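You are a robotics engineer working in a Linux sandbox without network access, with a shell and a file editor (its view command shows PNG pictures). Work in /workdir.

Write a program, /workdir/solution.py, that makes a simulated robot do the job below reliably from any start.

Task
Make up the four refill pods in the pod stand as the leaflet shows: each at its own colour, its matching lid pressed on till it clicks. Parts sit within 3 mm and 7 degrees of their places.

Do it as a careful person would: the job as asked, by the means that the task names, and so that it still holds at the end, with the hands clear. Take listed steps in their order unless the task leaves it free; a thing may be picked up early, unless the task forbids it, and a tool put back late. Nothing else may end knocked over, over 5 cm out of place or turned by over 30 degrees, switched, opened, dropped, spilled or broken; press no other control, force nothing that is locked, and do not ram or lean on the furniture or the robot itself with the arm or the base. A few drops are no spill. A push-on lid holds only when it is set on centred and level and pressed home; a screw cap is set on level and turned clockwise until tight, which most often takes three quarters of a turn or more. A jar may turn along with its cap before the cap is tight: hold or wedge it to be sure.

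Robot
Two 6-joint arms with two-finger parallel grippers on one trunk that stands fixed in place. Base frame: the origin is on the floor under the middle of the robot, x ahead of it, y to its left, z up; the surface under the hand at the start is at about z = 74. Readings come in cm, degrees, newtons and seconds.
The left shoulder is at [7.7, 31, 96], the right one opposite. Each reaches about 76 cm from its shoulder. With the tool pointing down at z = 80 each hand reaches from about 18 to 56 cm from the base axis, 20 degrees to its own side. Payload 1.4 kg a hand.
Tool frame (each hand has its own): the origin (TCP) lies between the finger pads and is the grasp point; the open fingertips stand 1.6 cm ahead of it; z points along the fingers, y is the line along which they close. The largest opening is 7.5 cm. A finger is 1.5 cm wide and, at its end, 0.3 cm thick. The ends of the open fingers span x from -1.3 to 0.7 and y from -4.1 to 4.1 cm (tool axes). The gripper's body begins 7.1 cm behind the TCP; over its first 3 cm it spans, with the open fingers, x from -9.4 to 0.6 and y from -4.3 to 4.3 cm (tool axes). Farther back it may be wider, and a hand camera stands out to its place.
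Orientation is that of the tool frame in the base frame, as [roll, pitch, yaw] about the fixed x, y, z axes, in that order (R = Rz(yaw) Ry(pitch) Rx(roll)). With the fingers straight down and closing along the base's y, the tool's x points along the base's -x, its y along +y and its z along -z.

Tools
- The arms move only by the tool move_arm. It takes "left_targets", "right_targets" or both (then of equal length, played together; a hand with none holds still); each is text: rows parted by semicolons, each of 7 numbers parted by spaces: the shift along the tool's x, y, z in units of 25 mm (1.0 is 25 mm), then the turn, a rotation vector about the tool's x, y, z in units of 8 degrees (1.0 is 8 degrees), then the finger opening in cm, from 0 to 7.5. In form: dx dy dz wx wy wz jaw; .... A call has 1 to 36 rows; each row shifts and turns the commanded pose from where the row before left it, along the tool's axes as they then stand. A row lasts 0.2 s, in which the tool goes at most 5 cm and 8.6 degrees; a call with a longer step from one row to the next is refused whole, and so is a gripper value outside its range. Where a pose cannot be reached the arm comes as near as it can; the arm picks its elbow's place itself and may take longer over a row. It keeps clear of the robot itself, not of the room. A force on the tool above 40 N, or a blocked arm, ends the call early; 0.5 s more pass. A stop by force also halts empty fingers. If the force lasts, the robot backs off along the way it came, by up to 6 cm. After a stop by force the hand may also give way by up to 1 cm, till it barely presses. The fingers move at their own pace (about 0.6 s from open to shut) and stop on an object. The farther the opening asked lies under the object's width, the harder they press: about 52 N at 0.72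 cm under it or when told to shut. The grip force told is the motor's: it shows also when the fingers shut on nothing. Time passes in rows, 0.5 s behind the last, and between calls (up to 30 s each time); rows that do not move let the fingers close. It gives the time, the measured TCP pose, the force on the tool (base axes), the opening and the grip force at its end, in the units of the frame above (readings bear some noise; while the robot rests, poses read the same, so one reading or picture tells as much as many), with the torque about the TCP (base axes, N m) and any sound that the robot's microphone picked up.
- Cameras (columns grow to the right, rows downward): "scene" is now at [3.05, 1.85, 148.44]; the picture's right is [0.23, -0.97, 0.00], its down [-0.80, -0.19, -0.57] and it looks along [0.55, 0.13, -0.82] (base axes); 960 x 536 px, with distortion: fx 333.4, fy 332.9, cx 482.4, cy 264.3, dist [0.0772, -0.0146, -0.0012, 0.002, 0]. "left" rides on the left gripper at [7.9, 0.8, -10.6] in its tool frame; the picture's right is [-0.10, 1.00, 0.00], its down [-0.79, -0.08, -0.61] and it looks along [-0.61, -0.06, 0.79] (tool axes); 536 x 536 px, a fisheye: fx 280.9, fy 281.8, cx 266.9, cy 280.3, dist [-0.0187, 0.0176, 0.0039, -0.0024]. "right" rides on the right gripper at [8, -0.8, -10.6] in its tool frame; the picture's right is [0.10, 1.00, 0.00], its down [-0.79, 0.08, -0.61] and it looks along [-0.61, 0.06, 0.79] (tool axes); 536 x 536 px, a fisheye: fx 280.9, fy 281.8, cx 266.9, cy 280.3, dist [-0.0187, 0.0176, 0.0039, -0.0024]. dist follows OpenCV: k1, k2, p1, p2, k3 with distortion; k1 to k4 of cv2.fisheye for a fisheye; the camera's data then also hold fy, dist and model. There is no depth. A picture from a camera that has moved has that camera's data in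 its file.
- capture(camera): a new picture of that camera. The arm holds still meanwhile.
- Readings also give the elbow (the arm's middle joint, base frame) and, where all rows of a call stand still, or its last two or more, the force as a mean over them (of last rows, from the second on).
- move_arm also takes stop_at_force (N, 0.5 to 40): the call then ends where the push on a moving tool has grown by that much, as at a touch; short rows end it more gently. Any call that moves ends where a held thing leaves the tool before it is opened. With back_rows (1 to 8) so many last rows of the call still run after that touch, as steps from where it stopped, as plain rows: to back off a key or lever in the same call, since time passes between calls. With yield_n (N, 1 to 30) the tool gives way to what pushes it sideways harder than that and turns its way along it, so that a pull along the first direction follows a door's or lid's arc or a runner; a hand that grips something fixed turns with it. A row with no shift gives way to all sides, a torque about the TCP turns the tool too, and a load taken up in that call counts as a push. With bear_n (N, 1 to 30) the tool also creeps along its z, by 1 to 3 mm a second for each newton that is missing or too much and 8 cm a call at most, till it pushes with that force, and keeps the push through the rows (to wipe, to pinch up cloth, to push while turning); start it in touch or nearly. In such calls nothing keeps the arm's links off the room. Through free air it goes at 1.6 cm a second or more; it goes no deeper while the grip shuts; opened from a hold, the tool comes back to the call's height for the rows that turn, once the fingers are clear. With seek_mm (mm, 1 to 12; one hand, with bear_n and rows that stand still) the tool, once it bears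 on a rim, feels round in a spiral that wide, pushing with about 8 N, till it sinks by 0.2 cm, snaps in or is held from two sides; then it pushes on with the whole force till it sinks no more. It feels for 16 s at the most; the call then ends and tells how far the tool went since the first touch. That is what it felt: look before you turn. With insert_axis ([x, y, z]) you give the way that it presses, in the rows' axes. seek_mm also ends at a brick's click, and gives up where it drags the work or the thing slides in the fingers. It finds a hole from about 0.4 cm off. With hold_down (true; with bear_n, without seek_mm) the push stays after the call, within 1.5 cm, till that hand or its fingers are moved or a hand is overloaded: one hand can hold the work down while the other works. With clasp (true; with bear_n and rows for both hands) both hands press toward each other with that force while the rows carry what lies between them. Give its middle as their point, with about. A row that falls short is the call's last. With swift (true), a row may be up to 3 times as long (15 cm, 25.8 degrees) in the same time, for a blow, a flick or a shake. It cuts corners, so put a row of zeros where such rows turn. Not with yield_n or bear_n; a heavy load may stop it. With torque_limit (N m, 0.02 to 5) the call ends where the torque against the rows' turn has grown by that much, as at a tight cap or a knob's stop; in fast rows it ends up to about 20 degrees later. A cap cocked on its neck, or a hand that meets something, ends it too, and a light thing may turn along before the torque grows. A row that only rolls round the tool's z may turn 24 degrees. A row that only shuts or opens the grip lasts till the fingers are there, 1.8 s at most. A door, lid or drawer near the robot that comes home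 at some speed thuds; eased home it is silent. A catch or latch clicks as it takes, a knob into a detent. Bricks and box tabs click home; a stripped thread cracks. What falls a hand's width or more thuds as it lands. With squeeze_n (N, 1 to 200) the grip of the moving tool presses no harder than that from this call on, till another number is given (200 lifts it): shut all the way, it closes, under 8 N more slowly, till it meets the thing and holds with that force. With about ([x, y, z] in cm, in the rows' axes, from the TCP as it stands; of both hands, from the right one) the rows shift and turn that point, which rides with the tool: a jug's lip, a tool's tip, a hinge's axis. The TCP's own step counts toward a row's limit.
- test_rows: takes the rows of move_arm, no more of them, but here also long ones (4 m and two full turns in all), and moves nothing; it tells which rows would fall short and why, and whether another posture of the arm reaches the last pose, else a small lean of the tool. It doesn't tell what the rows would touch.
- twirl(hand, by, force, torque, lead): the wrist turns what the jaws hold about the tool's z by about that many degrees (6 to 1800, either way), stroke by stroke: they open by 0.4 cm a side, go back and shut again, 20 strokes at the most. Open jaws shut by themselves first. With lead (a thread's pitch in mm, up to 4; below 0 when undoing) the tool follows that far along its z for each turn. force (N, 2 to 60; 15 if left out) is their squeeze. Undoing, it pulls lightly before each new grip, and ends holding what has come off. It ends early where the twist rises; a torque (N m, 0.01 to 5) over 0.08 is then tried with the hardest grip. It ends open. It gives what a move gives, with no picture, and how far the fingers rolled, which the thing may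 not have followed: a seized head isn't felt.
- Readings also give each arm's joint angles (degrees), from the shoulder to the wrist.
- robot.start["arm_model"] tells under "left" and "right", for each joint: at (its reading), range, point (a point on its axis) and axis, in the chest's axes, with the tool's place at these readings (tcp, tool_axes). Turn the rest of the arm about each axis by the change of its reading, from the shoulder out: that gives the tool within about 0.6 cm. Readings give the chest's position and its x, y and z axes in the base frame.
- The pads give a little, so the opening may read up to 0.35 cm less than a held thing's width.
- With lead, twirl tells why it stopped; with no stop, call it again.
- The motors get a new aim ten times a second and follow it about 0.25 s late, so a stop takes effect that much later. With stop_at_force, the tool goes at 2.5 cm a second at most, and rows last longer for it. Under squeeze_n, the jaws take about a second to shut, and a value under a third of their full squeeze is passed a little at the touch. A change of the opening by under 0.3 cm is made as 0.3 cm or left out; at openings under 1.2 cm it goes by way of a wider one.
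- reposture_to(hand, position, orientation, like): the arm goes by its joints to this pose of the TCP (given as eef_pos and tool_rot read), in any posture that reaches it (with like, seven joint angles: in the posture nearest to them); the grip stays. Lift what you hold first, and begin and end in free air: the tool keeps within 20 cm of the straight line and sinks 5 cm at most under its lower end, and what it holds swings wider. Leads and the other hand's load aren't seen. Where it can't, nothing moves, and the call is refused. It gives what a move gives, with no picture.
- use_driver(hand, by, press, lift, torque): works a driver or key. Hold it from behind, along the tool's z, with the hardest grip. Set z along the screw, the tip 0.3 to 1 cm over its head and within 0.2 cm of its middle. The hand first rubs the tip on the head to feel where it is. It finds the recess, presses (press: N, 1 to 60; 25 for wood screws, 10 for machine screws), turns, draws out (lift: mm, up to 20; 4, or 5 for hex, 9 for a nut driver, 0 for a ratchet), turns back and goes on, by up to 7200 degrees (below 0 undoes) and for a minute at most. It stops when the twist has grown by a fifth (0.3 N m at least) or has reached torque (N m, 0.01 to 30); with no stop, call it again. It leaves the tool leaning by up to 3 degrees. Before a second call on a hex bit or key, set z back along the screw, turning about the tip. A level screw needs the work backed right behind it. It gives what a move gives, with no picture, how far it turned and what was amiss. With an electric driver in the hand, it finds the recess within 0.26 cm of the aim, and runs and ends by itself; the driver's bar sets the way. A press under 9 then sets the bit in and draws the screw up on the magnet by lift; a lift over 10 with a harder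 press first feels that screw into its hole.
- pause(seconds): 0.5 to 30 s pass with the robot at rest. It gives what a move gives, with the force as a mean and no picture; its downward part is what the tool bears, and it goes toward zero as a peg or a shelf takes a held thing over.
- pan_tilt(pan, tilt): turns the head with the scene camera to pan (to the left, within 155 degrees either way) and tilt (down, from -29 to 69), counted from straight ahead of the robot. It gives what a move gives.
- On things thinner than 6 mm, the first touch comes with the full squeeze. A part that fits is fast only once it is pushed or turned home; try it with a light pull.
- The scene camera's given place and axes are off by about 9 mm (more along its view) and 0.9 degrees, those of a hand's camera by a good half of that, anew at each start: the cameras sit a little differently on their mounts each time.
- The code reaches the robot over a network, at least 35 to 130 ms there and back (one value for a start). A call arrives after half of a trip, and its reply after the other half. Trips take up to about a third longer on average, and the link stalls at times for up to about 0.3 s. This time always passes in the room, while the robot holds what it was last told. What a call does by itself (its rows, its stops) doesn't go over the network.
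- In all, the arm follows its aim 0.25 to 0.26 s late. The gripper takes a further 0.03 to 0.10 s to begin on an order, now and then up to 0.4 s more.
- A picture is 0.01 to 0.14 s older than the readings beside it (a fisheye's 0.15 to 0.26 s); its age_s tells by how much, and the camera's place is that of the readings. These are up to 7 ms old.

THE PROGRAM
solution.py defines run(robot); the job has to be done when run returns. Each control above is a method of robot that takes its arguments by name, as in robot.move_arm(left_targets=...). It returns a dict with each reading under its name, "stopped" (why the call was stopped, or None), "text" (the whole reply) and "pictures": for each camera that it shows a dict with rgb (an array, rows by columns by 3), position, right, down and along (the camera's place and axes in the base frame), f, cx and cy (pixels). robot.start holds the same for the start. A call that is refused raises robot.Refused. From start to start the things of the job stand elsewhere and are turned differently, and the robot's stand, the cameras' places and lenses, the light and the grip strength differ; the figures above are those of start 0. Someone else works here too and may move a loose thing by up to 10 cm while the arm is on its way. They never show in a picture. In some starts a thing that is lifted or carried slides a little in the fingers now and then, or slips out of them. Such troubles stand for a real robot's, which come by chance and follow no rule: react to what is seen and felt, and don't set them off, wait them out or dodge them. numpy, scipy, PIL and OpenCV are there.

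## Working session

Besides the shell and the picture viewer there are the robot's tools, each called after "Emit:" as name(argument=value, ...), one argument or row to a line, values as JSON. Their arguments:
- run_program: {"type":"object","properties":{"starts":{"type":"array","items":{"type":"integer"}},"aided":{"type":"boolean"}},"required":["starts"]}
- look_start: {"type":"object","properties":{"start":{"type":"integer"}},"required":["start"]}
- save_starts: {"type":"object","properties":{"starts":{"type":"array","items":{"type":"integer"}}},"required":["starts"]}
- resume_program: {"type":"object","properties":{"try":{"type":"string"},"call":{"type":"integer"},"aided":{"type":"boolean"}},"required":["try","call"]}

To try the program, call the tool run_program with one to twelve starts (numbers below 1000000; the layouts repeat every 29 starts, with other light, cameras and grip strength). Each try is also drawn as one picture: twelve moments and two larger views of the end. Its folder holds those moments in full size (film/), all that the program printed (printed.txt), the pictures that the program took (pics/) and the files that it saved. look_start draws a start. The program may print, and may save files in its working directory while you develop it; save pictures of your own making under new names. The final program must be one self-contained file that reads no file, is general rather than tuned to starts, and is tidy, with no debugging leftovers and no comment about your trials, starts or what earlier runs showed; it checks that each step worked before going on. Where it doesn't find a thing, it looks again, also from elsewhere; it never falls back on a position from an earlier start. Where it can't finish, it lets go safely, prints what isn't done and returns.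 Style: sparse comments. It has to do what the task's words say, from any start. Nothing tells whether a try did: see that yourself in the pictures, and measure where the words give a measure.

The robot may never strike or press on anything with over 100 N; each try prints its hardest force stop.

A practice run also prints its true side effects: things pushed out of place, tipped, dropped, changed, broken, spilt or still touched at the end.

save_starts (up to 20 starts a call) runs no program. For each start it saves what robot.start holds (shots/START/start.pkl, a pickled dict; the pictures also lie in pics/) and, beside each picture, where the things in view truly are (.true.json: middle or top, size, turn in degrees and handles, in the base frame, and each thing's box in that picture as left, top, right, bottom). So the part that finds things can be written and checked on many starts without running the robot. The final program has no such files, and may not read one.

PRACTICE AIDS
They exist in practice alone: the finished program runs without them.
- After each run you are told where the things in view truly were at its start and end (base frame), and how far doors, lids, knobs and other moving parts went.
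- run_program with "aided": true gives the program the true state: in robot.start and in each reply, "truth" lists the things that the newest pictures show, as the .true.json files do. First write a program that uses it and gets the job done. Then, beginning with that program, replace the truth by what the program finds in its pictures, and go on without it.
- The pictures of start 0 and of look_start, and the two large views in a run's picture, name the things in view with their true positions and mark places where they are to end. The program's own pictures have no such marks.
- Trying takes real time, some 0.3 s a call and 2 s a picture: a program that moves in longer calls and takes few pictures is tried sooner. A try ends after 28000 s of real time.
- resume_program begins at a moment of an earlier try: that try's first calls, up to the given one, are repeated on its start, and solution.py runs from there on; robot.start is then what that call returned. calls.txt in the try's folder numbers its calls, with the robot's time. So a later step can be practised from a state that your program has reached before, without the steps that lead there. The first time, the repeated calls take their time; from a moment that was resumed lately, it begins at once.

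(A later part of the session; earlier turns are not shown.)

```bash
cd /workdir && sed -n 1,520p src/c_job.py
```

```text
GRIP = np.array([-0.1, 0.0, 1.15])  # the point between the pads that a held part's axis runs through
TIP = np.array([0.58, 0.0, 1.6])  # the lowest corner of the fingertips
WIDTH = {'cup': 5.05, 'basket': 3.7, 'disc': 1.14, 'lid': 5.05}
TIP_HEIGHT = {'cup': 2.05, 'basket': 2.9, 'disc': 0.42, 'lid': 1.2}  # of the fingertips above the foot
ENTRY_Z = {'cup': 77.6, 'basket': 79.55, 'disc': 80.1, 'lid': 80.1}
TIP_FLOOR_Z = {'cup': 77.75, 'basket': 79.72, 'disc': 79.6, 'lid': 77.75}
TILTS = (-32 * DEG, 42 * DEG)  # how far a hand can lean just over the table
RELEASE_PLAY = {'cup': 1.2, 'basket': 1.2, 'disc': 0.7, 'lid': 1.2}
SQUEEZE = 15
PARK = {'left': np.array([29.0, 42.0, 95.0]), 'right': np.array([29.0, -30.0, 95.0])}


class Trouble(Exception):
    """A step did not work; the hand is clear of things and the step may be tried afresh."""
    weight = 1


class Missing(Trouble):
    """A search all over the table was in vain."""
    weight = 3


def above(pose, floor):
    """The pose, raised where need be to keep the fingertips over a floor."""
    return raised(pose, max(0.0, floor - (pose[0] + pose[1] @ TIP)[2]))


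def grasp_pose(part, yaw, tilt):
    rot = tool(yaw, tilt)
    if part.fallen:
        return above((part.middle() - rot @ (GRIP - 0.2 * UP), rot), part.top(-1) + 0.35)
    point = part.world(UP * TIP_HEIGHT[part.kind]) + UP * (rot @ (GRIP - TIP))[2]
    return point - rot @ GRIP, rot


def upright_tilt(axis):
    """The hand's tilt that makes an axis, given in tool axes, point up."""
    return np.arctan2(-axis[0], -axis[2])


def wide_opening(part):
    return 2 * part.radius + 1.7 if part.fallen else WIDTH[part.kind] + 1.4


def raised(pose, height):
    return pose[0] + UP * height, pose[1]


def apart(pose, other):
    return np.linalg.norm(pose[0] - other[0]), np.linalg.norm(turn_of(pose[1] @ other[1].T))


def clearance(pose, opening, things):
    """The least gap between a hand, with its camera, and the things."""
    fingers = Fingers(*pose, opening)
    outlines = [fingers.outline(side)[[7, 0, 1, 2, 3, 4, 5]] for side in (-1, 1)]
    points = np.vstack([np.linspace(a, b, 5) for outline in outlines for a, b in zip(outline, outline[1:])])
    points = fingers.world(np.vstack([points, np.linspace([-9.4, -4.3, -7.1], [-9.4, 4.3, -7.1], 4), [8.2, 0, -11.0]]))
    room = np.r_[np.zeros(len(points) - 1), 2.6]
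    return min([np.min(thing.gap(points) - room) for thing in things], default=9.0)


class Job:
    def __init__(self, robot):
        self.arms = [Arm(robot, 'left', PARK['right'][1] + 9), Arm(robot, 'right', wall_y(robot.start['pictures']['scene']))]
        self.active = self.arms[1]
        self.stand = None
        self.counts = dict.fromkeys(COLOURS, 0)
        self.closed = set()
        self.loose = []
        self.shunned = []  # things that stand for places where no part should be set down
        self.depots = []  # places where parts have been set down
        self.trying, self.balks = None, []  # place and heading of the grasp in hand, and of those that failed
        self.lost_at, self.slipped = None, False
        self.vain_presses = dict.fromkeys(COLOURS, 0)

    # Seeing

    def things(self):
        return ([self.stand] if self.stand else []) + self.loose

    def look(self, arm):
        view = arm.look()
        self.furnish(view, arm)
        return view

    def furnish(self, view, arm):
        view.held = arm.held and arm.held.placed(*arm.pose())
        view.occluders = self.things() + [view.held] * bool(arm.held)

    def see_parts(self, arm, centre, span):
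        """Looks at the loose parts around a place, and returns the view with those parts left out."""
        view = self.look(arm)
        found = view.find_parts(centre, span)
        if found:
            view.occluders = [thing for thing in view.occluders if thing not in self.loose] + found
            view.fit(found, (2.5, 1.5, 1.5))
            arm.learn(view)
        trace('parts', arm, view, found)
        for part in found:
            if part.kind == 'basket':  # its rim mirrors the dark hand, so its size says little of its distance
                ray = part.world(part.pivot) - view.pos
                part.pos = part.pos - ray * part.moved[2] / ray[2]
        found = [part for part in found if part.match > 0.55]
        self.loose = found + [old for old in self.loose if not any(
            flat_distance(old.pos, new.pos) < 3 or new.colour and str(new) == str(old) for new in found)]
        view.blank(self.loose + [part.placed(self.stand.pos, self.stand.rot) for part in self.stand.contents()])
        return view

    def known(self, kind, colour, near=None):
        return [part for part in self.loose if part.kind == kind and part.colour in (None, colour)
                and (near is None or flat_distance(part.pos, near) < 2.5)]

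    def see_fallen(self, arm, part):
        """How a part that seems to have fallen lies, judged from three sides; None where it is no such thing."""
        arm.jaw, scores = OPEN, 0
        for swing in (-50, 50, 0):
            place = part.base()
            self.survey(arm, *place[:2], z=86.0, swing=swing * DEG)
            view = self.see_parts(arm, place, 12)
            if self.known(part.kind, part.colour, place):
                return None
            part = view.find_fallen(part.kind, part.colour, place, 4) or part
            fits = view.try_rests(part.kind, part.colour, part.middle())
            scores = scores + np.array([fit.match for fit in fits])
            trace('fallen', arm, view, [max(fits, key=lambda fit: fit.match)])
        return fits[scores.argmax()] if scores.max() > 3 * LEAST_SCORE[part.kind] else None

    def stand_fits(self, view, centre):
        """Ever wider attempts to fit the stand, until one is good."""
        fits = []
        if self.stand:
            guess = Stand(self.stand.pos, self.stand.yaw(), self.counts)
            guess.slack[[0, 1, 5]] = 0.4, 0.4, 1.5 * DEG
            for span, reaches in ((0, ()), (1.0, ()), (2.5, (9, 7))):
                fits.append(view.match_stand(guess, span, reaches, known=True))
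                if fits[-1][0].match > 0.78:
                    break
        if not any(stand.match > 0.65 for stand, _ in fits):
            place, yaw = view.find_stand(centre, 22)
            fits += [view.match_stand(Stand(place + along * heading(yaw), yaw + half, self.counts), 2.5, (12, 9, 7))
                     for half in (0, np.pi) for along in (0, -4, 4, -8, 8)]
        return fits

    def see_stand(self, arm):
        """Looks at the stand and returns the view, or None where the stand isn't found."""
        stand, view = max(self.stand_fits(self.look(arm), arm.pose()[0]), key=lambda fit: fit[0].match)
        trace('stand', arm, view, [stand])
        if stand.match < 0.55:
            return None
        self.stand = stand
        arm.learn(view)
        self.furnish(view, arm)
        return view

    def see_held(self, arm, view):
        """Measures how the part lies in the hand; it may have slid since it was taken."""
        fits = []
        for slid in (False, True):
            self.furnish(view, arm)
            part = view.held.doubt(0.4, 0.4, 6 * DEG) if slid else view.held.doubt(0.06, 0.06, 0.7 * DEG)
            if slid:
                view.slide(part, lattice(0.9, 0.06) @ view.rot.T)
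            if part.kind == 'disc':
                view.spin_disc(part, lattice(0.15, 0.05) @ view.rot.T)
            view.fit([part], (6, 4) * slid + (3, 2, 1.5, 1.5), camera=False)
            trace('held', arm, view, [part])
            fits.append(part)
            if part.match > 0.8:
                break
        part = fits[-1] if fits[-1].match > fits[0].match + 0.15 else fits[0]
        if part.match > 0.5:
            arm.held = part.relative_to(*arm.pose())
        self.furnish(view, arm)

    def seat(self, kind, colour):
        """A stand-in for a part in its seat, centred on what takes it."""
        pod = self.stand.pods[colour]
        place = self.stand.hole(colour) if kind == 'cup' else self.stand.world(pod[kind == 'disc'].pos)
        return Part(kind, colour, [place[0], place[1], SEAT_Z[kind]], seated=True)

    def count(self, colour, change):
        self.counts[colour] += change
        self.stand = Stand(self.stand.pos, self.stand.yaw(), self.counts)

    def sits(self, view, colour):
        """Whether the last part of a pod is seen in its seat."""
        parts = [part.placed(self.stand.pos, self.stand.rot) for part in self.stand.pods[colour]]
        view.occluders = [self.stand.without(colour)] + parts + self.loose
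        part = parts[-1].doubt(0.1, 0.1, 2 * DEG)
        if part.kind == 'disc':
            view.spin_disc(part, lattice(0.2, 0.05))
        view.fit([part], (3, 2, 1.5, 1.5), camera=False)
        trace('pod', None, view, [part])
        return view.confirms(part) and part.lean() < 6 * DEG and abs(part.pos[2] - SEAT_Z[part.kind]) < 0.3

    def survey(self, arm, x, y, z=93.0, swing=0.0):
        """Brings a camera over a place; a held part stays upright."""
        place = np.array([x, max(y, arm.right_bound + 14), z])
        self.use(arm)
        yaw = arm.bearing(place)
        rot = self.carrying(arm, place, yaw)[1] if arm.held else tool(yaw + swing, 12 * DEG)
        while not arm.reaches(place, rot) and flat_distance(place, arm.points[0]) > 34:
            place = place - heading(yaw)
        self.travel(arm, (place, rot))
        return place + 3 * heading(yaw)

    def find_stand(self, arm):
        spots = [(41, 14), (36, 26), (36, 0), (48, 14), (30, 14), (44, 36), (40, -14)]
        for x, y in ([self.stand.pos[:2] - [4, 0]] if self.stand else []) + spots:
            self.survey(arm, x, y)
            if self.see_stand(arm):
                return
        raise Missing('the stand is not to be seen')

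    def find(self, kind, colour):
        """The loose parts of a kind, or one that has fallen; where none is known, it looks all over the table."""
        spots = [(44, 48), (44, -19)][::1 if kind in ('cup', 'basket') else -1]
        spots += [(42, 24), (40, 2), (44, -36), (42, 62), (30, -20), (30, 20), (30, 48), (52, 12)]
        while self.lost_at or spots and not self.known(kind, colour):
            wanted = 1
            if self.lost_at and kind in ('basket', 'disc'):
                wanted = sum(not self.done(kind, other) for other in COLOURS)
            spot, self.lost_at = self.lost_at or spots.pop(0), None
            arm = self.nearest_arms(spot)[0]
            centre = self.survey(arm, *spot)
            view = self.see_parts(arm, centre, 20)
            fallen = len(self.known(kind, colour)) < wanted and view.find_fallen(kind, colour, centre, 20)
            fallen = fallen and self.see_fallen(self.nearest_arms(fallen.pos)[0], fallen)
            if fallen:
                return [fallen]
        return self.known(kind, colour)

    # Moving

    def nearest_arms(self, place):
        return sorted(self.arms, key=lambda arm: flat_distance(place, arm.points[0]))

    def use(self, arm):
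        if arm is not self.active:
            self.park(self.active)
        self.active = arm

    def park(self, arm):
        self.travel(arm, (PARK[arm.side], tool(0, 0)))

    def move(self, arm, *poses, pace=3.0):
        """Moves a hand and notices when its part has slipped out."""
        stopped = arm.move(*poses, pace=pace)['stopped']
        if arm.held and ('left the tool' in str(stopped) or arm.opening < WIDTH[arm.held.kind] / 2):
            part, arm.held = arm.held, None
            self.lost_at, self.slipped, self.trying = tuple(arm.pose()[0][:2]), True, None
            arm.move((arm.pose()[0] + 4 * UP, None))
            arm.jaw = OPEN
            raise Trouble(f'the {part} slipped out of the hand')

    def travel(self, arm, goal):
        """Goes to a pose by a way that is clear of everything on the table."""
        for again in (False, True):
            start, poses = arm.pose(), []
            angle = apart(start, goal)[1]
            if flat_distance(start[0], goal[0]) > 1.5 or angle > 20 * DEG:
                way = np.linspace(start[0], goal[0], 20) * [1, 1, 0] + UP * TRAY_Z
                tops = [TRAY_Z + 3.8] + [thing.top() for thing in self.things() if thing.gap(way).min() < 12]
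                hang = start[0][2] - arm.held.placed(*start).top(-1) + arm.held.fallen if arm.held else 0
                poses = [raised(pose, max(0.0, max(tops) + max(1.8, hang) + 1.0 - pose[0][2])) for pose in (start, goal)]
                if again or angle > 80 * DEG or max(start[1][2, 0], goal[1][2, 0]) > 0.15:
                    poses[1:1] = arm.swivel(*poses)[1:-1]
            self.move(arm, *poses, goal)
            if apart(arm.pose(), goal)[0] < 0.8:
                return
        raise Trouble(f'the {arm.side} hand did not get to its place')

    def settle(self, arm, pos, across, height=0.15):
        """Works off what the soft joints fall short by, and tells whether the hand got down to the place."""
        for _ in range(5):
            miss = arm.pose()[0] - pos
            if np.hypot(*miss[:2]) < across and abs(miss[2]) < height or arm.load() > 6 or miss[2] > 1.0:
                break
            self.move(arm, (arm.offset_aim(pos), None), pace=1.0)
        trace('settle', arm, pos)
        return arm.pose()[0][2] - pos[2] < max(0.3, height)

    def lower(self, arm, start, end):
        """Goes down in short steps, and tells whether nothing was in the way."""
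        for goal in np.linspace(start, end, int((start[2] - end[2]) / 1.1) + 2)[1:]:
            self.move(arm, (goal, None), pace=0.6)
            if not self.settle(arm, goal, 0.3, 0.25):
                return False
        return True

    def back_off(self, arm, why):
        self.move(arm, (arm.pose()[0] + 4 * UP, None), pace=1.5)
        raise Trouble(why)

    # Planning

    def balk_cost(self, part, yaw):
        return 3 * sum(flat_distance(place, part.middle()) < 2 and abs(yaw - other) < 25 * DEG for place, other in self.balks)

    def others(self, part):
        """All things but a part, or the pod that it is in."""
        own = [colour for colour in COLOURS if flat_distance(self.stand.hole(colour), part.pos) < 1.5]
        return [thing for thing in self.loose if flat_distance(thing.pos, part.pos) > 1.5] + [self.stand.without(*own)]

    def best_yaw(self, arm, part, *tilts):
        """The cost and the heading of the best grasp of a part where it is, or None."""
        things = self.others(part)
        far = flat_distance(part.pos, arm.points[0]) > 45 and max(tilts) > 25 * DEG
        options = []
        for swing in (0, -15, 15, -30, 30, -45, 45, -60, 60, -80, 80)[:7 if far else 11]:
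            yaw = arm.bearing(part.pos) + swing * DEG
            gap = min(clearance(grasp_pose(part, yaw, tilt), wide_opening(part), things) for tilt in tilts)
            if gap > 0.5 or not part.fallen:
                options.append((abs(swing) / 60 + 6 * max(0.0, 0.9 - gap) + self.balk_cost(part, yaw), yaw))
        return next(((cost, yaw) for cost, yaw in sorted(options)
                     if all(arm.can_work_at(grasp_pose(part, yaw, tilt)) for tilt in tilts)), None)

    def righting_plan(self, arm, part):
        """The tilt and the heading of the grasp that lets the wrist turn a fallen part up the farthest."""
        bearing, axis = arm.bearing(part.pos), part.rot[:, 2]
        swings = np.arange(-90, 91, 15) * DEG
        if np.hypot(*axis[:2]) > 0.3:
            swing = (np.arctan2(axis[1], axis[0]) - bearing) % np.pi
            swings = [swing + half for half in (0, -np.pi) if abs(swing + half) < 110 * DEG]
        options = []
        for swing in swings:
            for tilt in np.linspace(*TILTS, 11):
                pose = grasp_pose(part, bearing + swing, tilt)
                need, gap = upright_tilt(axis @ pose[1]), clearance(pose, wide_opening(part), self.things())
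                cost = abs(need - np.clip(need, *TILTS)) / (12 * DEG) + abs(swing) + abs(tilt) + 6 * max(0.0, 0.7 - gap)
                if gap > -0.8:
                    options.append((cost + self.balk_cost(part, bearing + swing), tilt, bearing + swing))
        return next(((tilt, yaw) for _, tilt, yaw in sorted(options) if arm.can_work_at(grasp_pose(part, yaw, tilt))), None)

    def plan(self, arm, part, goal, steepest=45 * DEG):
        """The tilt and the heading with which an arm can take a part and set it down at a goal."""
        reach = max(flat_distance(place, arm.points[0]) for place in (part.pos, goal.pos))
        plans = []
        for tilt in np.arange(8 * DEG, steepest, 4 * DEG):
            if reach < 47 + 27 * np.sin(tilt) and len(plans) < 2:
                take = self.best_yaw(arm, part, tilt)
                put = take and self.best_yaw(arm, goal, tilt)
                if put:
                    plans.append((take[0] + put[0] + tilt / (12 * DEG), tilt, take[1]))
        return min(plans)[1:] if plans else None

    def free_spots(self, kind, arms):
        """Stand-ins for a part at places on the bare table, the handiest for these arms first."""
        spots = lattice(44, 2.0) + [36, 4, TABLE_Z]
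        spots = spots[(np.abs(spots[:, 0] - 41) < 14) & (spots[:, 1] > max(arm.right_bound for arm in arms) + 10)
                      & np.all([thing.gap(spots) > 6 for thing in self.things() + self.shunned], 0)]
        reach = np.array([[flat_distance(spot, arm.points[0]) for spot in spots] for arm in arms])
        cost = np.abs(reach - 36).max(0) + 1.5 * np.abs(spots[:, 0] - 33)
        return [Part(kind, None, spot) for spot in spots[cost.argsort()[:80]]]

    def best_spot(self, arm):
        """A spot for the held part and the heading to set it down with; a fallen one needs room for any tilt."""
        part = arm.held
        for spot in self.free_spots(part.kind, [arm] if part.fallen else self.arms):
            if part.fallen:
                grasp = self.best_yaw(arm, resting(part.kind, None, spot.pos, LYING[part.kind], 0.0), *TILTS)
            else:
                grasp = self.best_yaw(arm, spot, self.held_tilt(arm))
            if grasp:
                return spot, grasp[1]
        raise Trouble('there is no free spot on the table')

    def held_tilt(self, arm):
        """The tilt that has the held part upright; one that can't be stood up in one go is laid on its side."""
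        tilt = upright_tilt(arm.held.rot[:, 2])
        if not arm.held.fallen:
            return tilt
        left = tilt - np.clip(tilt, *TILTS)
        return np.clip(tilt - np.sign(left) * LYING[arm.held.kind] * (abs(left) > 24 * DEG), *TILTS)

    def carrying(self, arm, place, yaw):
        """The hand's pose that has its part resting on a place, as upright as can be."""
        rot = tool(yaw, self.held_tilt(arm))
        if not arm.held.fallen:
            rot = turn(np.cross(rot @ arm.held.rot[:, 2], UP)) @ rot
        return place - arm.held.placed(np.zeros(3), rot).base(), rot

    # Handling

    def take(self, arm, part, tilt, yaw):
        kind = part.kind
        self.use(arm)
        arm.jaw = wide_opening(part)
        lift = part.height - TIP_HEIGHT[kind] + 2.0
        for _ in range(3):
            self.trying = part.middle(), yaw
            self.travel(arm, raised(grasp_pose(part, yaw, tilt), lift))
            self.loose.remove(part)
            self.see_parts(arm, part.pos, 12)
            part = next(iter(self.known(kind, part.colour, part.pos)), None)
            if part is None:
                raise Trouble(f'a {kind} has left its place')
            if clearance(grasp_pose(part, yaw, tilt), arm.jaw, self.others(part)) < 0.3:
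                yaw = (self.best_yaw(arm, part, tilt) or (0, yaw))[1]
            pose = grasp_pose(part, yaw, tilt)
            distance, angle = apart(raised(pose, lift), arm.pose())
            if distance < 1.0 and angle < 2 * DEG:
                break
        else:
            self.travel(arm, raised(pose, lift))
        self.grasp(arm, part, pose, lift)
        self.loose.remove(part)
        if part.pos[2] > TABLE_Z + 0.2 and all(flat_distance(part.pos, depot) > 6 for depot in self.depots):
            self.shunned.append(part)

    def take_fallen(self, part):
        arm = self.nearest_arms(part.pos)[0]
        self.use(arm)
        plan = self.righting_plan(arm, part)
        if plan is None:
            raise Trouble(f'the fallen {part} cannot be taken')
        tilt, yaw = plan
        trace('plan', arm, part, 'up', plan)
        arm.jaw = wide_opening(part)
        self.travel(arm, raised(grasp_pose(part, yaw, tilt), 5.0))
        view = self.see_parts(arm, part.middle(), 12)
        view.rate(part, lattice(0.7, 0.1))
        trace('fallen', arm, view, [part])
        self.lost_at = tuple(part.middle()[:2])
        self.trying = part.middle(), yaw
        self.grasp(arm, part, grasp_pose(part, yaw, tilt), 5.0)

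    def hover_over(self, part, lift):
        """Brings an empty hand over a part in its seat; returns the arm, and the pose that grasps the part."""
        for arm in [self.active] + self.arms:
            plan = self.plan(arm, part, part)
            if plan:
                self.use(arm)
                pose = above(grasp_pose(part, plan[1], plan[0]), TIP_FLOOR_Z[part.kind])
                arm.jaw = WIDTH[part.kind] + RELEASE_PLAY[part.kind]
                self.travel(arm, raised(pose, lift))
                return arm, pose
        raise Trouble(f'the {part} is out of reach')

    def retake(self, colour):
        """Takes the last part of a pod out again; as it may lie any way, it counts as fallen."""
        self.count(colour, -1)
        part = self.seat(KINDS[self.counts[colour]], colour)
        self.lost_at = tuple(part.pos[:2])
        arm, pose = self.hover_over(part, 5.0)
        part.fallen = True
        self.grasp(arm, part, pose, 5.0)

    def check_landing(self, kind, colour):
        """A part that slipped out over a pod may have dropped into it, well or askew."""
        self.slipped = False
        pods = [other for other in (COLOURS if kind in ('basket', 'disc') else [colour])
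                if self.counts[other] == KINDS.index(kind) and flat_distance(self.stand.hole(other), self.lost_at) < 8]
        for other in sorted(pods, key=lambda other: flat_distance(self.stand.hole(other), self.lost_at)):
            arm, _ = self.hover_over(self.seat(kind, other), 6.0)
            self.count(other, 1)
            if self.check(arm, other):
                self.lost_at = None
                return
            if self.attempt(self.retake, other) == 0:
                return

    def grasp(self, arm, part, pose, lift):
        """Goes down on a part from lift above the pose, and shuts the fingers on it."""
        jaw = arm.jaw
        arm.move(raised(pose, lift - 1.5), raised(pose, 0.5), pace=1.0)
        if self.settle(arm, pose[0] + 0.5 * UP, 0.3, 0.5):
            arm.move((pose[0], None), pace=1.0)
        if not self.settle(arm, pose[0], 0.12):
            self.back_off(arm, f'the fingers did not get round the {part}')
        arm.grip(0.0, squeeze_n=SQUEEZE)
        trace('grip', arm)
        width = WIDTH[part.kind]
        if arm.opening < 0.7 * width if part.fallen else abs(arm.opening - width + 0.1) > 0.45:
            arm.grip(jaw)
            self.back_off(arm, f'the grasp of the {part} missed')
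        self.trying = None
        arm.held = part.relative_to(*arm.pose())
        arm.held.seated = False
        arm.held.pos[1] -= arm.held.world(UP * TIP_HEIGHT[part.kind])[1]

    def release(self, arm):
        part, arm.held = arm.held, None
        arm.grip(OPEN if part.fallen else WIDTH[part.kind] + RELEASE_PLAY[part.kind])
        arm.move((arm.pose()[0] + 3.7 * UP, None), pace=1.5)

    def set_down(self, arm):
        """Sets the held part down on a free spot of the table."""
        part = arm.held
        for _ in range(4):
            spot, yaw = self.best_spot(arm)
            self.shunned.append(spot)
            lookout = spot.pos + 11 * UP, tool(arm.bearing(spot.pos), 15 * DEG)
            self.travel(arm, lookout if part.fallen else self.carrying(arm, spot.pos + 5 * UP, yaw))
            view = self.look(arm)
            if not part.fallen:
                self.see_held(arm, view)
            trace('spot', arm, view, [view.held])
            if view.share('table', lattice(3.5, 0.25) + spot.pos) > 0.85:
                break
        else:
            raise Trouble('there is no free spot on the table')
        self.shunned.remove(spot)
        self.depots.append(spot.pos)
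        pose = self.carrying(arm, spot.pos, yaw)
        if part.fallen:
            self.travel(arm, raised(pose, 4.0))
        self.move(arm, raised(pose, 0.8), pace=1.5)
        self.move(arm, (pose[0] - 0.05 * UP, None), pace=0.5)
        trace('settle', arm, pose[0])
        self.release(arm)
        if part.fallen:
            self.lost_at = tuple(spot.pos[:2])
        else:
            self.loose.append(Part(part.kind, part.colour, spot.pos))

    def let_go(self, arm):
```

```bash
cd /workdir && sed -n 520,707p src/c_job.py; cat src/b_arm.py
```

```text
    def let_go(self, arm):
        """Puts the held part on a free spot or, failing that, gently on what is below it."""
        if arm.held:
            self.attempt(self.set_down, arm)
        if arm.held:
            pos, rot = arm.pose()
            self.lower(arm, pos, pos - UP * (arm.held.placed(pos, rot).top(-1) - TABLE_Z))
            self.release(arm)

    def insert(self, arm, colour):
        kind = arm.held.kind

        def at(z, beyond=0.0):
            place = self.seat(kind, colour).pos * [1, 1, 0] + UP * z + beyond * heading(grasp[1])
            return self.carrying(arm, place, grasp[1])

        hover = (ENTRY_Z[kind] + (1.5 if kind == 'lid' else 1.0), 0.0)
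        grasp, planned_for, lookout, aside = None, None, hover, (ENTRY_Z[kind] + 4.0, 3.2)
        for _ in range(5):
            if grasp is None or flat_distance(planned_for, self.stand.hole(colour)) > 2.5:
                planned_for = self.stand.hole(colour)
                grasp = self.best_yaw(arm, self.seat(kind, colour), self.held_tilt(arm))
                if grasp is None:
                    return self.set_down(arm)
            self.travel(arm, at(*lookout))
            view = self.see_stand(arm)
            if view is None:
                self.find_stand(arm)
                continue
            self.see_held(arm, view)
            if self.stand.seen < 45 and arm.reaches(*at(*aside)):  # the part hides too much of the stand
                lookout = aside
            distance, angle = apart(at(*lookout), arm.pose())
            if distance < 0.8 and angle < 3 * DEG:
                break
        else:
            raise Trouble(f'the {arm.held} could not be lined up')
        arm.clicked, self.trying = False, (planned_for, grasp[1])
        entry, down = at(ENTRY_Z[kind] + 0.25), above(at(SEAT_Z[kind]), TIP_FLOOR_Z[kind])
        self.move(arm, *[at(*hover)] * (lookout is aside), entry, pace=1.0)
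        self.settle(arm, entry[0], 0.1 if kind == 'cup' else 0.06, 0.25)
        if not self.lower(arm, entry[0], down[0]):
            self.back_off(arm, f'the {arm.held} did not go in')
        if kind == 'lid':
            self.see_held(arm, self.look(arm))
            if arm.held.placed(*arm.pose()).lean() > 6 * DEG:
                self.back_off(arm, f'the {arm.held} has caught on the rim')
        self.trying = None
        self.release(arm)
        self.count(colour, 1)
        if arm.clicked and kind == 'lid':
            self.closed.add(colour)
        elif not self.check(arm, colour):
            self.retake(colour)
            raise Trouble(f'the {kind} did not sit right')

    def check(self, arm, colour):
        """Whether the last part of a pod sits right, seen from here or else from higher up."""
        for _ in range(2):
            view = self.see_stand(arm)
            if view and self.sits(view, colour):
                return True
            pos, rot = arm.pose()
            arm.jaw = OPEN
            arm.move((pos + 3 * UP + 2 * rot[:, 1] - 2 * heading(arm.bearing(pos)), rot))
        return False

    def press(self, colour):
        """Presses a lid with the shut fingertips until it clicks."""
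        lid = self.seat('lid', colour)
        arm = self.active
        if flat_distance(arm.pose()[0], lid.pos) > 1.5:
            arm, _ = self.hover_over(lid, 3.7)
            if not self.check(arm, colour):
                self.retake(colour)
                raise Trouble('the lid did not sit right')
            lid = self.seat('lid', colour)
        rot = arm.pose()[1]
        touch = lid.world(UP * lid.height) - rot @ TIP
        arm.clicked = False
        arm.grip(0.0)
        arm.move((touch + 0.7 * UP, None), pace=1.0)
        self.settle(arm, touch + 0.7 * UP, 0.25, 0.5)
        step, depth = arm.pose()[0][2] - touch[2] + 0.5, 0.0
        while not arm.clicked and max(arm.load(), arm.force[2] - 3) < 30 and depth < 4.5:
            stopped = arm.move((arm.pose()[0] - step * UP, None), pace=0.3)['stopped']
            step, depth = 0.4 if arm.load() < 22 else 0.2, depth + step
            trace('settle', arm, touch)
            if stopped:
                break
        arm.move((arm.pose()[0] + (depth + 2.0) * UP, None), pace=1.5)
        if not arm.clicked:
            self.vain_presses[colour] += 1
            if self.vain_presses[colour] == 2:
                self.retake(colour)
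            raise Trouble('the lid did not click')
        self.closed.add(colour)

    def fetch(self, kind, colour):
        """Takes a part for a pod; where no arm can bring it there alone, it goes to a spot between the arms."""
        parts = self.find(kind, colour)
        if not parts:
            raise Missing(f'no {kind} is to be seen')
        trace('checkpoint', None, self)
        if parts[0].fallen:
            return self.take_fallen(parts[0])
        seat = self.seat(kind, colour)
        arms, steepest = self.nearest_arms(seat.pos), 45 * DEG
        least = self.plan(arms[0], seat, seat)
        if least is None:
            raise Trouble('the pod is out of reach')
        if kind in ('disc', 'lid'):
            steepest = max(21 * DEG, least[0] + 5 * DEG)
        for arm in arms:
            for part in sorted(parts, key=lambda part: -flat_distance(part.pos, arm.points[0])):
                plan = self.plan(arm, part, seat, steepest)
                if plan:
                    trace('plan', arm, part, colour, plan)
                    return self.take(arm, part, *plan)
        part = min(parts, key=lambda part: flat_distance(part.pos, seat.pos))
        arm = self.nearest_arms(part.pos)[0]
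        for spot in self.free_spots(kind, self.arms)[:8]:
            plan = self.plan(arm, part, spot)
            if plan:
                trace('plan', arm, part, spot.pos, plan)
                self.take(arm, part, *plan)
                return self.set_down(arm)
        raise Trouble(f'the {part} is out of reach')

    # The job

    def done(self, kind, colour):
        return colour in self.closed if kind == 'lid' else self.counts[colour] > KINDS.index(kind)

    def attempt(self, action, *args):
        """Runs an action and returns the weight of its trouble, if any."""
        try:
            action(*args)
        except Exception as trouble:
            print(f'Trouble: {trouble}')
            trace('trouble', None, trouble)
            self.balks += [self.trying] * bool(self.trying)
            self.trying = None
            return getattr(trouble, 'weight', 2)
        return 0

    def advance(self, kind, colour):
        arm = self.active
        if self.counts[colour] == len(KINDS):
            self.press(colour)
        elif self.slipped:
            self.check_landing(kind, colour)
        elif not arm.held:
            self.fetch(kind, colour)
        elif arm.held.fallen:
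            self.set_down(arm)
        else:
            self.insert(arm, colour)

    def complete(self, kind, colour):
        """Does one step of the leaflet for one pod, trying afresh after each trouble."""
        troubles = 0
        for _ in range(30):
            if self.done(kind, colour) or troubles > 7:
                break
            troubles += self.attempt(self.advance, kind, colour)
        self.let_go(self.active)

    def work(self):
        if not self.stand:
            self.find_stand(self.arms[0])
        for step, kind in enumerate(KINDS):
            for colour in sorted(COLOURS, key=lambda c: -flat_distance(self.stand.hole(c), self.arms[0].points[0])):
                if self.counts[colour] >= step:
                    self.attempt(self.complete, kind, colour)

    def finish(self):
        self.attempt(self.let_go, self.active)
        self.attempt(self.park, self.active)
        for colour in COLOURS:
            lacking = [kind for kind in KINDS if not self.done(kind, colour)]
            print(f'{colour} pod: ' + (f'not done: {", ".join(lacking)}' if lacking else 'made up, lid clicked'))


def run(robot):
    job = Job(robot)
    job.attempt(job.work)
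    job.finish()


def tool(yaw, tilt):
    """Fingers down, leaning by tilt toward the heading yaw; the camera is on the near side."""
    return turn(UP * yaw) @ turn([0, np.pi - tilt, 0])


def camera_axes(picture):
    return Rotation.from_matrix(np.array([picture['right'], picture['down'], picture['along']]).T).as_matrix()


def wall_y(picture):
    """Where the table ends at the wall on its right, as the scene camera shows it."""
    points = lattice(46, 1.0) + [42, -30, TABLE_Z]
    points = points[np.abs(points[:, 0] - 42) < 20]
    lens = np.array([[picture['f'], 0, picture['cx']], [0, picture['fy'], picture['cy']], [0, 0, 1]])
    uv = cv2.projectPoints((points - picture['position']) @ camera_axes(picture), np.zeros(3), np.zeros(3),
                           lens, np.array(picture['dist']))[0].reshape(-1, 93, 2)
    rgb = cv2.remap(cv2.blur(picture['rgb'], (3, 3)), uv.astype(np.float32), None, cv2.INTER_LINEAR) + 1.0
    alike = np.log(rgb / np.median(rgb[:14, 46:], (0, 1))).std(2) < 0.035
    table = cv2.morphologyEx(alike.astype(np.uint8), cv2.MORPH_OPEN, np.ones((4, 4)))
    return points[table.ravel() > 0, 1].min(initial=-40.0)


class Arm:
    """Moves a hand in true coordinates. The errors of its readings are learnt from its pictures."""
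    JOINTS = [0, 1, 3, 4, 5, 6]

    def __init__(self, robot, side, right_bound):
        self.robot, self.side, self.right_bound = robot, side, right_bound
        model = robot.start['arm_model'][side]
        chest, axes = np.array(robot.start['chest position']), np.array(robot.start['chest axes'])
        self.at = np.array(model['at'])[self.JOINTS] * DEG
        self.limits = np.array(model['range'])[self.JOINTS].T * DEG
        self.points = np.array(model['point'])[self.JOINTS] @ axes + chest
        self.axes = unit(np.array(model['axis'])[self.JOINTS] @ axes)
        self.tip = model['tcp'] @ axes + chest, Rotation.from_matrix((model['tool_axes'] @ axes).T).as_matrix()
        # Joint offsets, sag of three joints, shift of the base, turn of the camera's mount.
        self.errors = np.zeros(15)
        self.errors_cov = np.diag(np.r_[np.array([1.5, 1.5, 1.5, 3, 3, 3, 0.5, 0.5, 0.5]) * DEG,
                                        [0.7] * 3, [0.4 * DEG] * 3] ** 2)
        self.rest = np.zeros(3), np.eye(3)
        self.jaw, self.held, self.clicked, self.idle = OPEN, None, False, 0.0
        self.note(robot.start)
        picture = robot.start['pictures'][side]
        self.given_lens = (picture['position'] - self.read_pos) @ self.read_rot, self.read_rot.T @ camera_axes(picture)
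        self.lens, self.lens_fits, self.tone = self.given_lens, [], None
        self.find_lens(picture)

    def note(self, reply):
        self.read_pos = np.array(reply[self.side + '_eef_pos'])
        self.read_rot = Rotation.from_euler('xyz', reply[self.side + '_tool_rot'], degrees=True).as_matrix()
        self.q = np.array(reply[self.side + '_joint angles'])[self.JOINTS] * DEG
        self.opening = reply[self.side + '_grip_width']
        self.force = np.array(reply[self.side + '_wrist_force'])
        self.clicked |= any('snap' in line or 'click' in line for line in reply.get('text', '').splitlines() if 'heard' in line)

    def load(self):
        """How much harder the hand is pushed up than it was in free air, at its last look."""
        return self.force[2] - self.idle

    def find_lens(self, picture):
        """Finds how the camera sits on the hand from the outline of the open fingers."""
        fingers = Fingers(self.read_pos, self.read_rot, self.opening)
        view = View(picture, self.given_lens, fingers, np.eye(6), self.tone)
        view.slide(fingers, lattice(1.44, 0.12, 3))
        view.fit([fingers], (4, 3, 2, 1.5, 1.5), camera=False)
        self.tone = view.tone
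        if fingers.match > 0.72:
            self.lens_fits.append(np.r_[fingers.local(view.pos), turn_of(fingers.rot.T @ self.read_rot)])
            mean = np.median(self.lens_fits, 0)
            self.lens = mean[:3], turn(mean[3:]) @ self.given_lens[1]

    def forward(self, q):
        """The hand's pose at these joint angles, its Jacobian, and where the joints are."""
        rot, shift, points, axes = np.eye(3), np.zeros(3), [], []
        for point, axis, angle in zip(self.points, self.axes, q - self.at):
            points.append(rot @ point + shift)
            axes.append(rot @ axis)
            rot = rot @ turn(axis * angle)
            shift = points[-1] - rot @ point
        pos, points = rot @ self.tip[0] + shift, np.array(points)
        return pos, rot @ self.tip[1], np.hstack([np.cross(axes, pos - points), axes]).T, points

    def inverse(self, pos, rot, margin=0.0):
        """Joint angles for a read pose, and whether they reach it that far inside their limits."""
        q, weight = self.at, np.array([1, 1, 1, 20, 20, 20])
        for _ in range(25):
            now_pos, now_rot, jac, _ = self.forward(q)
            miss = weight * np.r_[pos - now_pos, turn_of(rot @ now_rot.T)]
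            if np.linalg.norm(miss) < 0.05:
                return q, True
            jac = jac * weight[:, None]
            step = np.linalg.solve(jac.T @ jac + 0.3 * np.eye(6), jac.T @ miss)
            q = np.clip(q + step * min(1, 0.5 / np.abs(step).max()), self.limits[0] + margin, self.limits[1] - margin)
        return q, False

    def deviation(self, q):
        """Shift and turn from the read to the true pose, and how they depend on the errors."""
        pos, rot, jac, _ = self.forward(q)
        lever = jac[2, 1:4] / 30
        true_pos, true_rot, *_ = self.forward(q + self.errors[:6] + np.r_[0, self.errors[6:9] * lever, 0, 0])
        return (true_pos - pos + self.errors[9:12] + self.rest[0],
                self.rest[1] @ true_rot @ turn(self.errors[12:]) @ rot.T,
                np.hstack([jac, jac[:, 1:4] * lever, block_diag(np.eye(3), rot)]))

    def pose(self):
        shift, spin, _ = self.deviation(self.q)
        return self.read_pos + shift, spin @ self.read_rot

    def as_read(self, pos, rot, rounds=2):
        shift, spin, _ = self.deviation(self.q)
        for _ in range(rounds):
            shift, spin, _ = self.deviation(self.inverse(pos - shift, spin.T @ rot)[0])
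        return pos - shift, spin.T @ rot

    def bearing(self, pos):
        return np.arctan2(pos[1] - self.points[0, 1], pos[0] - self.points[0, 0])

    def reaches(self, pos, rot):
        """Whether the arm gets to a pose with some room to spare, clear of the trunk and of what is on its right."""
        farther = pos + 1.3 * heading(self.bearing(pos))
        q, ok = self.inverse(*self.as_read(farther, rot, 1), margin=5 * DEG)
        _, _, jac, joints = self.forward(q)
        room = min(joints[3:, 1].min() - 6.5, (pos + rot @ self.lens[0])[1] - 4.0) - self.right_bound
        stretched = np.linalg.svd(jac[:3, :3], compute_uv=False)[-1] < 2.0
        return ok and not stretched and room > 0 and flat_distance(joints[4], joints[0]) > 26

    def can_work_at(self, pose):
        return self.reaches(pose[0] + UP * max(3.0, 85.0 - pose[0][2]), pose[1]) and self.reaches(*pose)

    def swivel(self, start, goal):
        """Poses on the line between two, turned as when all joints go evenly, which keeps those within their range."""
        angles = np.linspace(*[self.inverse(*self.as_read(*pose))[0] for pose in (start, goal)], 7)
        return [(pos, self.deviation(q)[1] @ self.forward(q)[1]) for pos, q in zip(np.linspace(start[0], goal[0], 7), angles)]

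    def send(self, rows, **options):
        text = ';'.join(' '.join(f'{value:.5f}' for value in (*row, self.jaw)) for row in rows)
        reply = self.robot.move_arm(**{self.side + '_targets': text}, **options)
        self.note(reply)
        return reply

    def move(self, *poses, pace=3.0, **options):
        """Goes in straight lines through true poses, by pace cm a row; no rotation given, none is made."""
        rows, last_pos, last_rot = [], self.read_pos, self.read_rot
        for pos, rot in poses:
            pos, rot = (pos - self.deviation(self.q)[0], last_rot) if rot is None else self.as_read(pos, rot)
            shift, spin = (pos - last_pos) @ last_rot, turn_of(last_rot.T @ rot)
            count = int(max(np.linalg.norm(shift) / pace, np.linalg.norm(spin) / (7 * DEG))) + 1
            rows += [np.r_[shift @ turn(spin * k / count) / 2.5, spin / (8 * DEG)] / count for k in range(count)]
            last_pos, last_rot = pos, rot
        rows.append(np.zeros(6))
        for first in range(0, len(rows), 36):
            reply = self.send(rows[first:first + 36], **options)
            if reply['stopped']:
                break
        return reply

    def offset_aim(self, pos):
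        """Where to aim a small correction: the shoulder sticks in it, so a stretched arm goes too far out and up."""
        out = heading(self.bearing(pos))
        stretch = np.clip(flat_distance(pos, self.points[0]) / 20 - 1.6, 0, 1)
        return pos - np.clip((pos - self.pose()[0]) @ out, -0.3, 0.3) * stretch / (1 + 0.6 * stretch) * (0.6 * out + 0.9 * UP)

    def grip(self, jaw, **options):
        self.jaw = jaw
        return self.send([np.zeros(6)] * 2, **options)

    def look(self):
        self.note(self.robot.pause(seconds=0.5))
        picture = self.robot.capture(camera=self.side)['pictures'][self.side]
        self.read_rot = camera_axes(picture) @ self.given_lens[1].T
        self.read_pos = picture['position'] - self.read_rot @ self.given_lens[0]
        if len(self.lens_fits) < 5 and self.opening > OPEN - 0.1:
            self.find_lens(picture)
        self.rest, self.idle = (np.zeros(3), np.eye(3)), self.force[2]
        basis = self.deviation(self.q)[2]
        cov = basis @ self.errors_cov @ basis.T + np.diag([0.06] * 3 + [0.2 * DEG] * 3) ** 2
        view = View(picture, self.lens, Fingers(*self.pose(), self.opening), cov, self.tone)
        self.tone = view.tone
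        return view

    def learn(self, view):
        """Takes over the pose that a fitted view has found for the hand."""
        gain = self.errors_cov @ self.deviation(self.q)[2].T @ np.linalg.inv(view.cov)
        self.errors = self.errors + gain @ view.moved
        self.errors_cov = self.errors_cov - gain @ (view.cov - view.moved_cov) @ gain.T
        pos, rot = self.pose()
        self.rest = view.world(view.pivot) - pos, view.rot @ self.lens[1].T @ rot.T
```

```bash
cd /workdir && cat src/z_dev.py src/y_drops.py
```

```text
# ---------------------------------------------------------------- development hooks
import pickle as _pickle, time as _time, traceback as _tb, os as _os
np.set_printoptions(suppress=True, precision=2, linewidth=200)


def log(*a):
    with open('debug.txt', 'a') as f:
        print(*[round(float(x), 2) if isinstance(x, (float, np.floating)) else x for x in a], file=f)


class Recorder:
    def __init__(self, robot):
        self._r, self.start, self.Refused, self.n, self.rec, self.truth = robot, robot.start, robot.Refused, 0, [], robot.start.get('truth')
        global REC
        REC = self

    def __getattr__(self, name):
        def call(**k):
            self.n += 1
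            r = getattr(self._r, name)(**k)
            s = dict(r)
            if r.get('pictures'):
                s['pictures'] = {c: {a: b for a, b in p.items() if a != 'rgb'} for c, p in r['pictures'].items()}
            self.rec.append((name, k, s))
            if r.get('truth'):
                self.truth = r['truth']
            if name != 'capture':
                extra = [l for l in r['text'].split('\n') if l and not l.startswith(('left_', 'right_', 'time', 'chest', 'head', 'left joints', 'right joints', 'truth'))]
                if extra:
                    log('   #%d' % self.n, extra)
            return r
        return call

    def save(self):
        _pickle.dump(dict(start=dict(self.start), rec=self.rec, states=self.states), open('rec.pkl', 'wb'))


def overlay(view, bodies, sc=2):
    im = cv2.resize(np.clip(view.rgb[..., ::-1] * 120, 0, 255).astype(np.uint8), None, fx=sc, fy=sc, interpolation=cv2.INTER_CUBIC)
    for b in bodies:
        P, g, m, f, t = view.measure(b, 1.5)
        for u, ok in zip(view.project(P), f & (np.abs(m) < .9)):
            cv2.circle(im, tuple(np.round(((u + .5) * sc - .5) * 16).astype(int)), 12, (0, 255, 255) if ok else (255, 0, 255), -1, cv2.LINE_AA, 4)
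    return im


NAMES = {'cup': 'pod cup', 'lid': 'pod lid', 'basket': 'coffee basket', 'disc': 'spreader disc', 'stand': 'pod stand'}


View.bodies = property(lambda v: [b for b in v.occluders if b.kind == 'stand' or b.seated])


def true_of(b):
    T = [t for t in (REC.truth or []) if t['name'] == NAMES[b.kind]]
    if not T:
        return ''
    t = min(T, key=lambda t: flat_distance(t['centre'], b.pos if b.kind == 'stand' else b.middle()))
    return 'TRUE %s %s tilt %s' % (t['centre'][:2], t['foot_top_z'], t['tilt']) + (' yaw %s' % t['yaw'] if b.kind == 'stand' else '')


def trace(what, arm, *a):
    n = '#%d' % REC.n
    if what in ('parts', 'stand', 'held', 'pod', 'fallen', 'spot'):
        view, bodies = a
        if what == 'parts':
            log(n, what, arm.side, 'moved', view.moved[:3], view.moved[3:] / DEG, '|', '; '.join('%s %.1f %.1f %.2f m%.2f' % (b, *b.pos, b.match) for b in bodies))
        elif what == 'stand':
            b = bodies[0]
            log(n, what, b.pos, b.yaw() / DEG, 'm', b.match, b.seen, 'moved', view.moved[:3], view.moved[3:] / DEG)
        elif what in ('fallen', 'spot'):
            b = bodies[0]
            log(n, what, str(b), b.middle(), 'lean', b.lean() / DEG, 'head', np.arctan2(b.rot[1, 2], b.rot[0, 2]) / DEG, 'm', b.match, true_of(b))
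        else:
            for b in bodies:
                log(n, what, str(b), b.pos, 'lean', b.rot[:2, 2] / DEG, 'm', b.match, b.seen, 'moved', b.moved[:3], true_of(b))
        key = REC.n
        if getattr(REC, 'key', None) != key:
            REC.key, REC.bodies = key, []
        REC.bodies += view.bodies if what == 'stand' else bodies
        cv2.imwrite('v%03d.jpg' % key, overlay(view, REC.bodies)[:760], [cv2.IMWRITE_JPEG_QUALITY, 85])
    elif what == 'checkpoint':
        _pickle.dump(freeze(a[0], {}), open('ck%03d.pkl' % (REC.n + REC.base), 'wb'))
    elif what == 'settle':
        log(n, what, arm.pose()[0] - a[0], 'F', arm.force, 'w', arm.opening)
    elif what == 'grip':
        log(n, what, arm.opening)
    elif what == 'plan':
        log('\n' + n, 'PLAN', arm.side, str(a[0]), a[0].pos, '->', a[1], 'tilt', a[2][0] / DEG, 'swing', (a[2][1] - arm.bearing(a[0].pos)) / DEG)
    else:
        log(n, what.upper(), *a)
        if what == 'trouble' and not isinstance(a[0], Trouble):
            log(_tb.format_exc())
            raise SystemExit(_tb.format_exc()[-400:])


def freeze(o, memo):
    if isinstance(o, (Job, Arm, Body)):
        if id(o) not in memo:
            memo[id(o)] = d = {'__c': type(o).__name__}
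            d.update({k: freeze(v, memo) for k, v in vars(o).items() if k != 'robot'})
        return memo[id(o)]
    if isinstance(o, dict):
        return {k: freeze(v, memo) for k, v in o.items()}
    return type(o)(freeze(v, memo) for v in o) if isinstance(o, (list, tuple)) else o


def thaw(o, memo, robot):
    if isinstance(o, dict) and '__c' in o:
        if id(o) not in memo:
            memo[id(o)] = x = object.__new__(globals()[o['__c']])
            x.__dict__.update({k: thaw(v, memo, robot) for k, v in o.items() if k != '__c'})
            if o['__c'] in ('Job', 'Arm'):
                x.robot = robot
        return memo[id(o)]
    if isinstance(o, dict):
        return {k: thaw(v, memo, robot) for k, v in o.items()}
    return type(o)(thaw(v, memo, robot) for v in o) if isinstance(o, (list, tuple)) else o


_look = Job.look


def _look_hook(self, arm):
    REC.states[REC.n + 2] = freeze(self, {}), arm.side
    return _look(self, arm)


Job.look = _look_hook


def _run(robot):
    robot.states = {}
    robot.base = 0
    if RESUME:
        robot.base = int(RESUME[-7:-4])
        job = thaw(_pickle.load(open(RESUME, 'rb')), {}, robot)
        for k, v in NEW_FIELDS.items():
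            job.__dict__.setdefault(k, v)
        for arm in job.arms:
            arm.__dict__.setdefault('right_bound', -47.0 if arm.side == 'right' else -21.0)
    else:
        job = Job(robot)
    job.attempt(job.work)
    job.finish()


NEW_FIELDS = {'depots': [], 'trying': None, 'slipped': False, 'balks': [], 'vain_presses': dict.fromkeys(COLOURS, 0)}
Part.fallen = False
RESUME = ''


def run(robot):
    rec = Recorder(robot)
    t0 = _time.time()
    try:
        _run(rec)
    except BaseException:
        log(_tb.format_exc())
        print(_tb.format_exc()[-600:])
    finally:
        rec.save()
        log('calls', rec.n, 'wall', _time.time() - t0, 'cpu', _time.process_time())


def let_fall(job, arm, rng):
    pos, rot = arm.pose()
    h = rng.uniform(5.0, 8.0)
    way = heading(rng.uniform(0, 2 * np.pi)) * rng.uniform(0, 1.5)
    up = np.r_[UP * h / 3 @ arm.read_rot / 2.5, 0, 0, 0]
    side = np.r_[way @ arm.read_rot / 2.5, rng.normal(0, 0.4, 3)]
    w = arm.opening + 0.6
    rows = [(*up, 0)] * 3 + [(*(side * [1, 1, 1, 0.5, 0.5, 0.5]), 0)] * 2 + [(*(side * [1, 1, 1, 0.5, 0.5, 0.5]), w)] * 2 + [(0,) * 6 + (w,)] * 2
    arm.note(arm.robot.move_arm(**{arm.side + '_targets': ';'.join(' '.join('%.4f' % v for v in row) for row in rows)}))
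    arm.grip(0.0)


def _drops(self):
    rng = np.random.default_rng(int(self.arms[0].read_pos[0] * 1000))
    self.find_stand(self.arms[0])
    for kinds in (('cup', 'basket'), ('lid', 'disc')):
        self.find(kinds[0], 'red')
        for part in [p for p in self.loose if p.kind in kinds]:
            try:
                part = next((p for p in self.loose if str(p) == str(part) and flat_distance(p.pos, part.pos) < 2), None)
                arm = part and self.nearest_arms(part.pos)[0]
                plan = part and self.plan(arm, part, part)
                if not plan:
                    continue
                self.take(arm, part, *plan)
                let_fall(self, arm, rng)
                arm.held, arm.jaw = None, OPEN
                place = part.pos[:2]
                log('#%d' % REC.n, 'DROP', str(part), part.pos)
                self.see_parts(arm, self.survey(arm, *place), 20)
            except Trouble as t:
                log('TROUBLE', t)
        arm = self.active
        x, y = (46, 50) if kinds[0] == 'cup' else (46, -19)
        for dx, dy in ((-6, 0), (0, 9), (0, -9), (6, 0)):
            self.survey(arm, x + dx, y + dy)
            self.see_parts(arm, np.array([x, y, 0]), 20)
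    self.park(self.active)


if MODE == 'drops':
    Job.work = _drops
```

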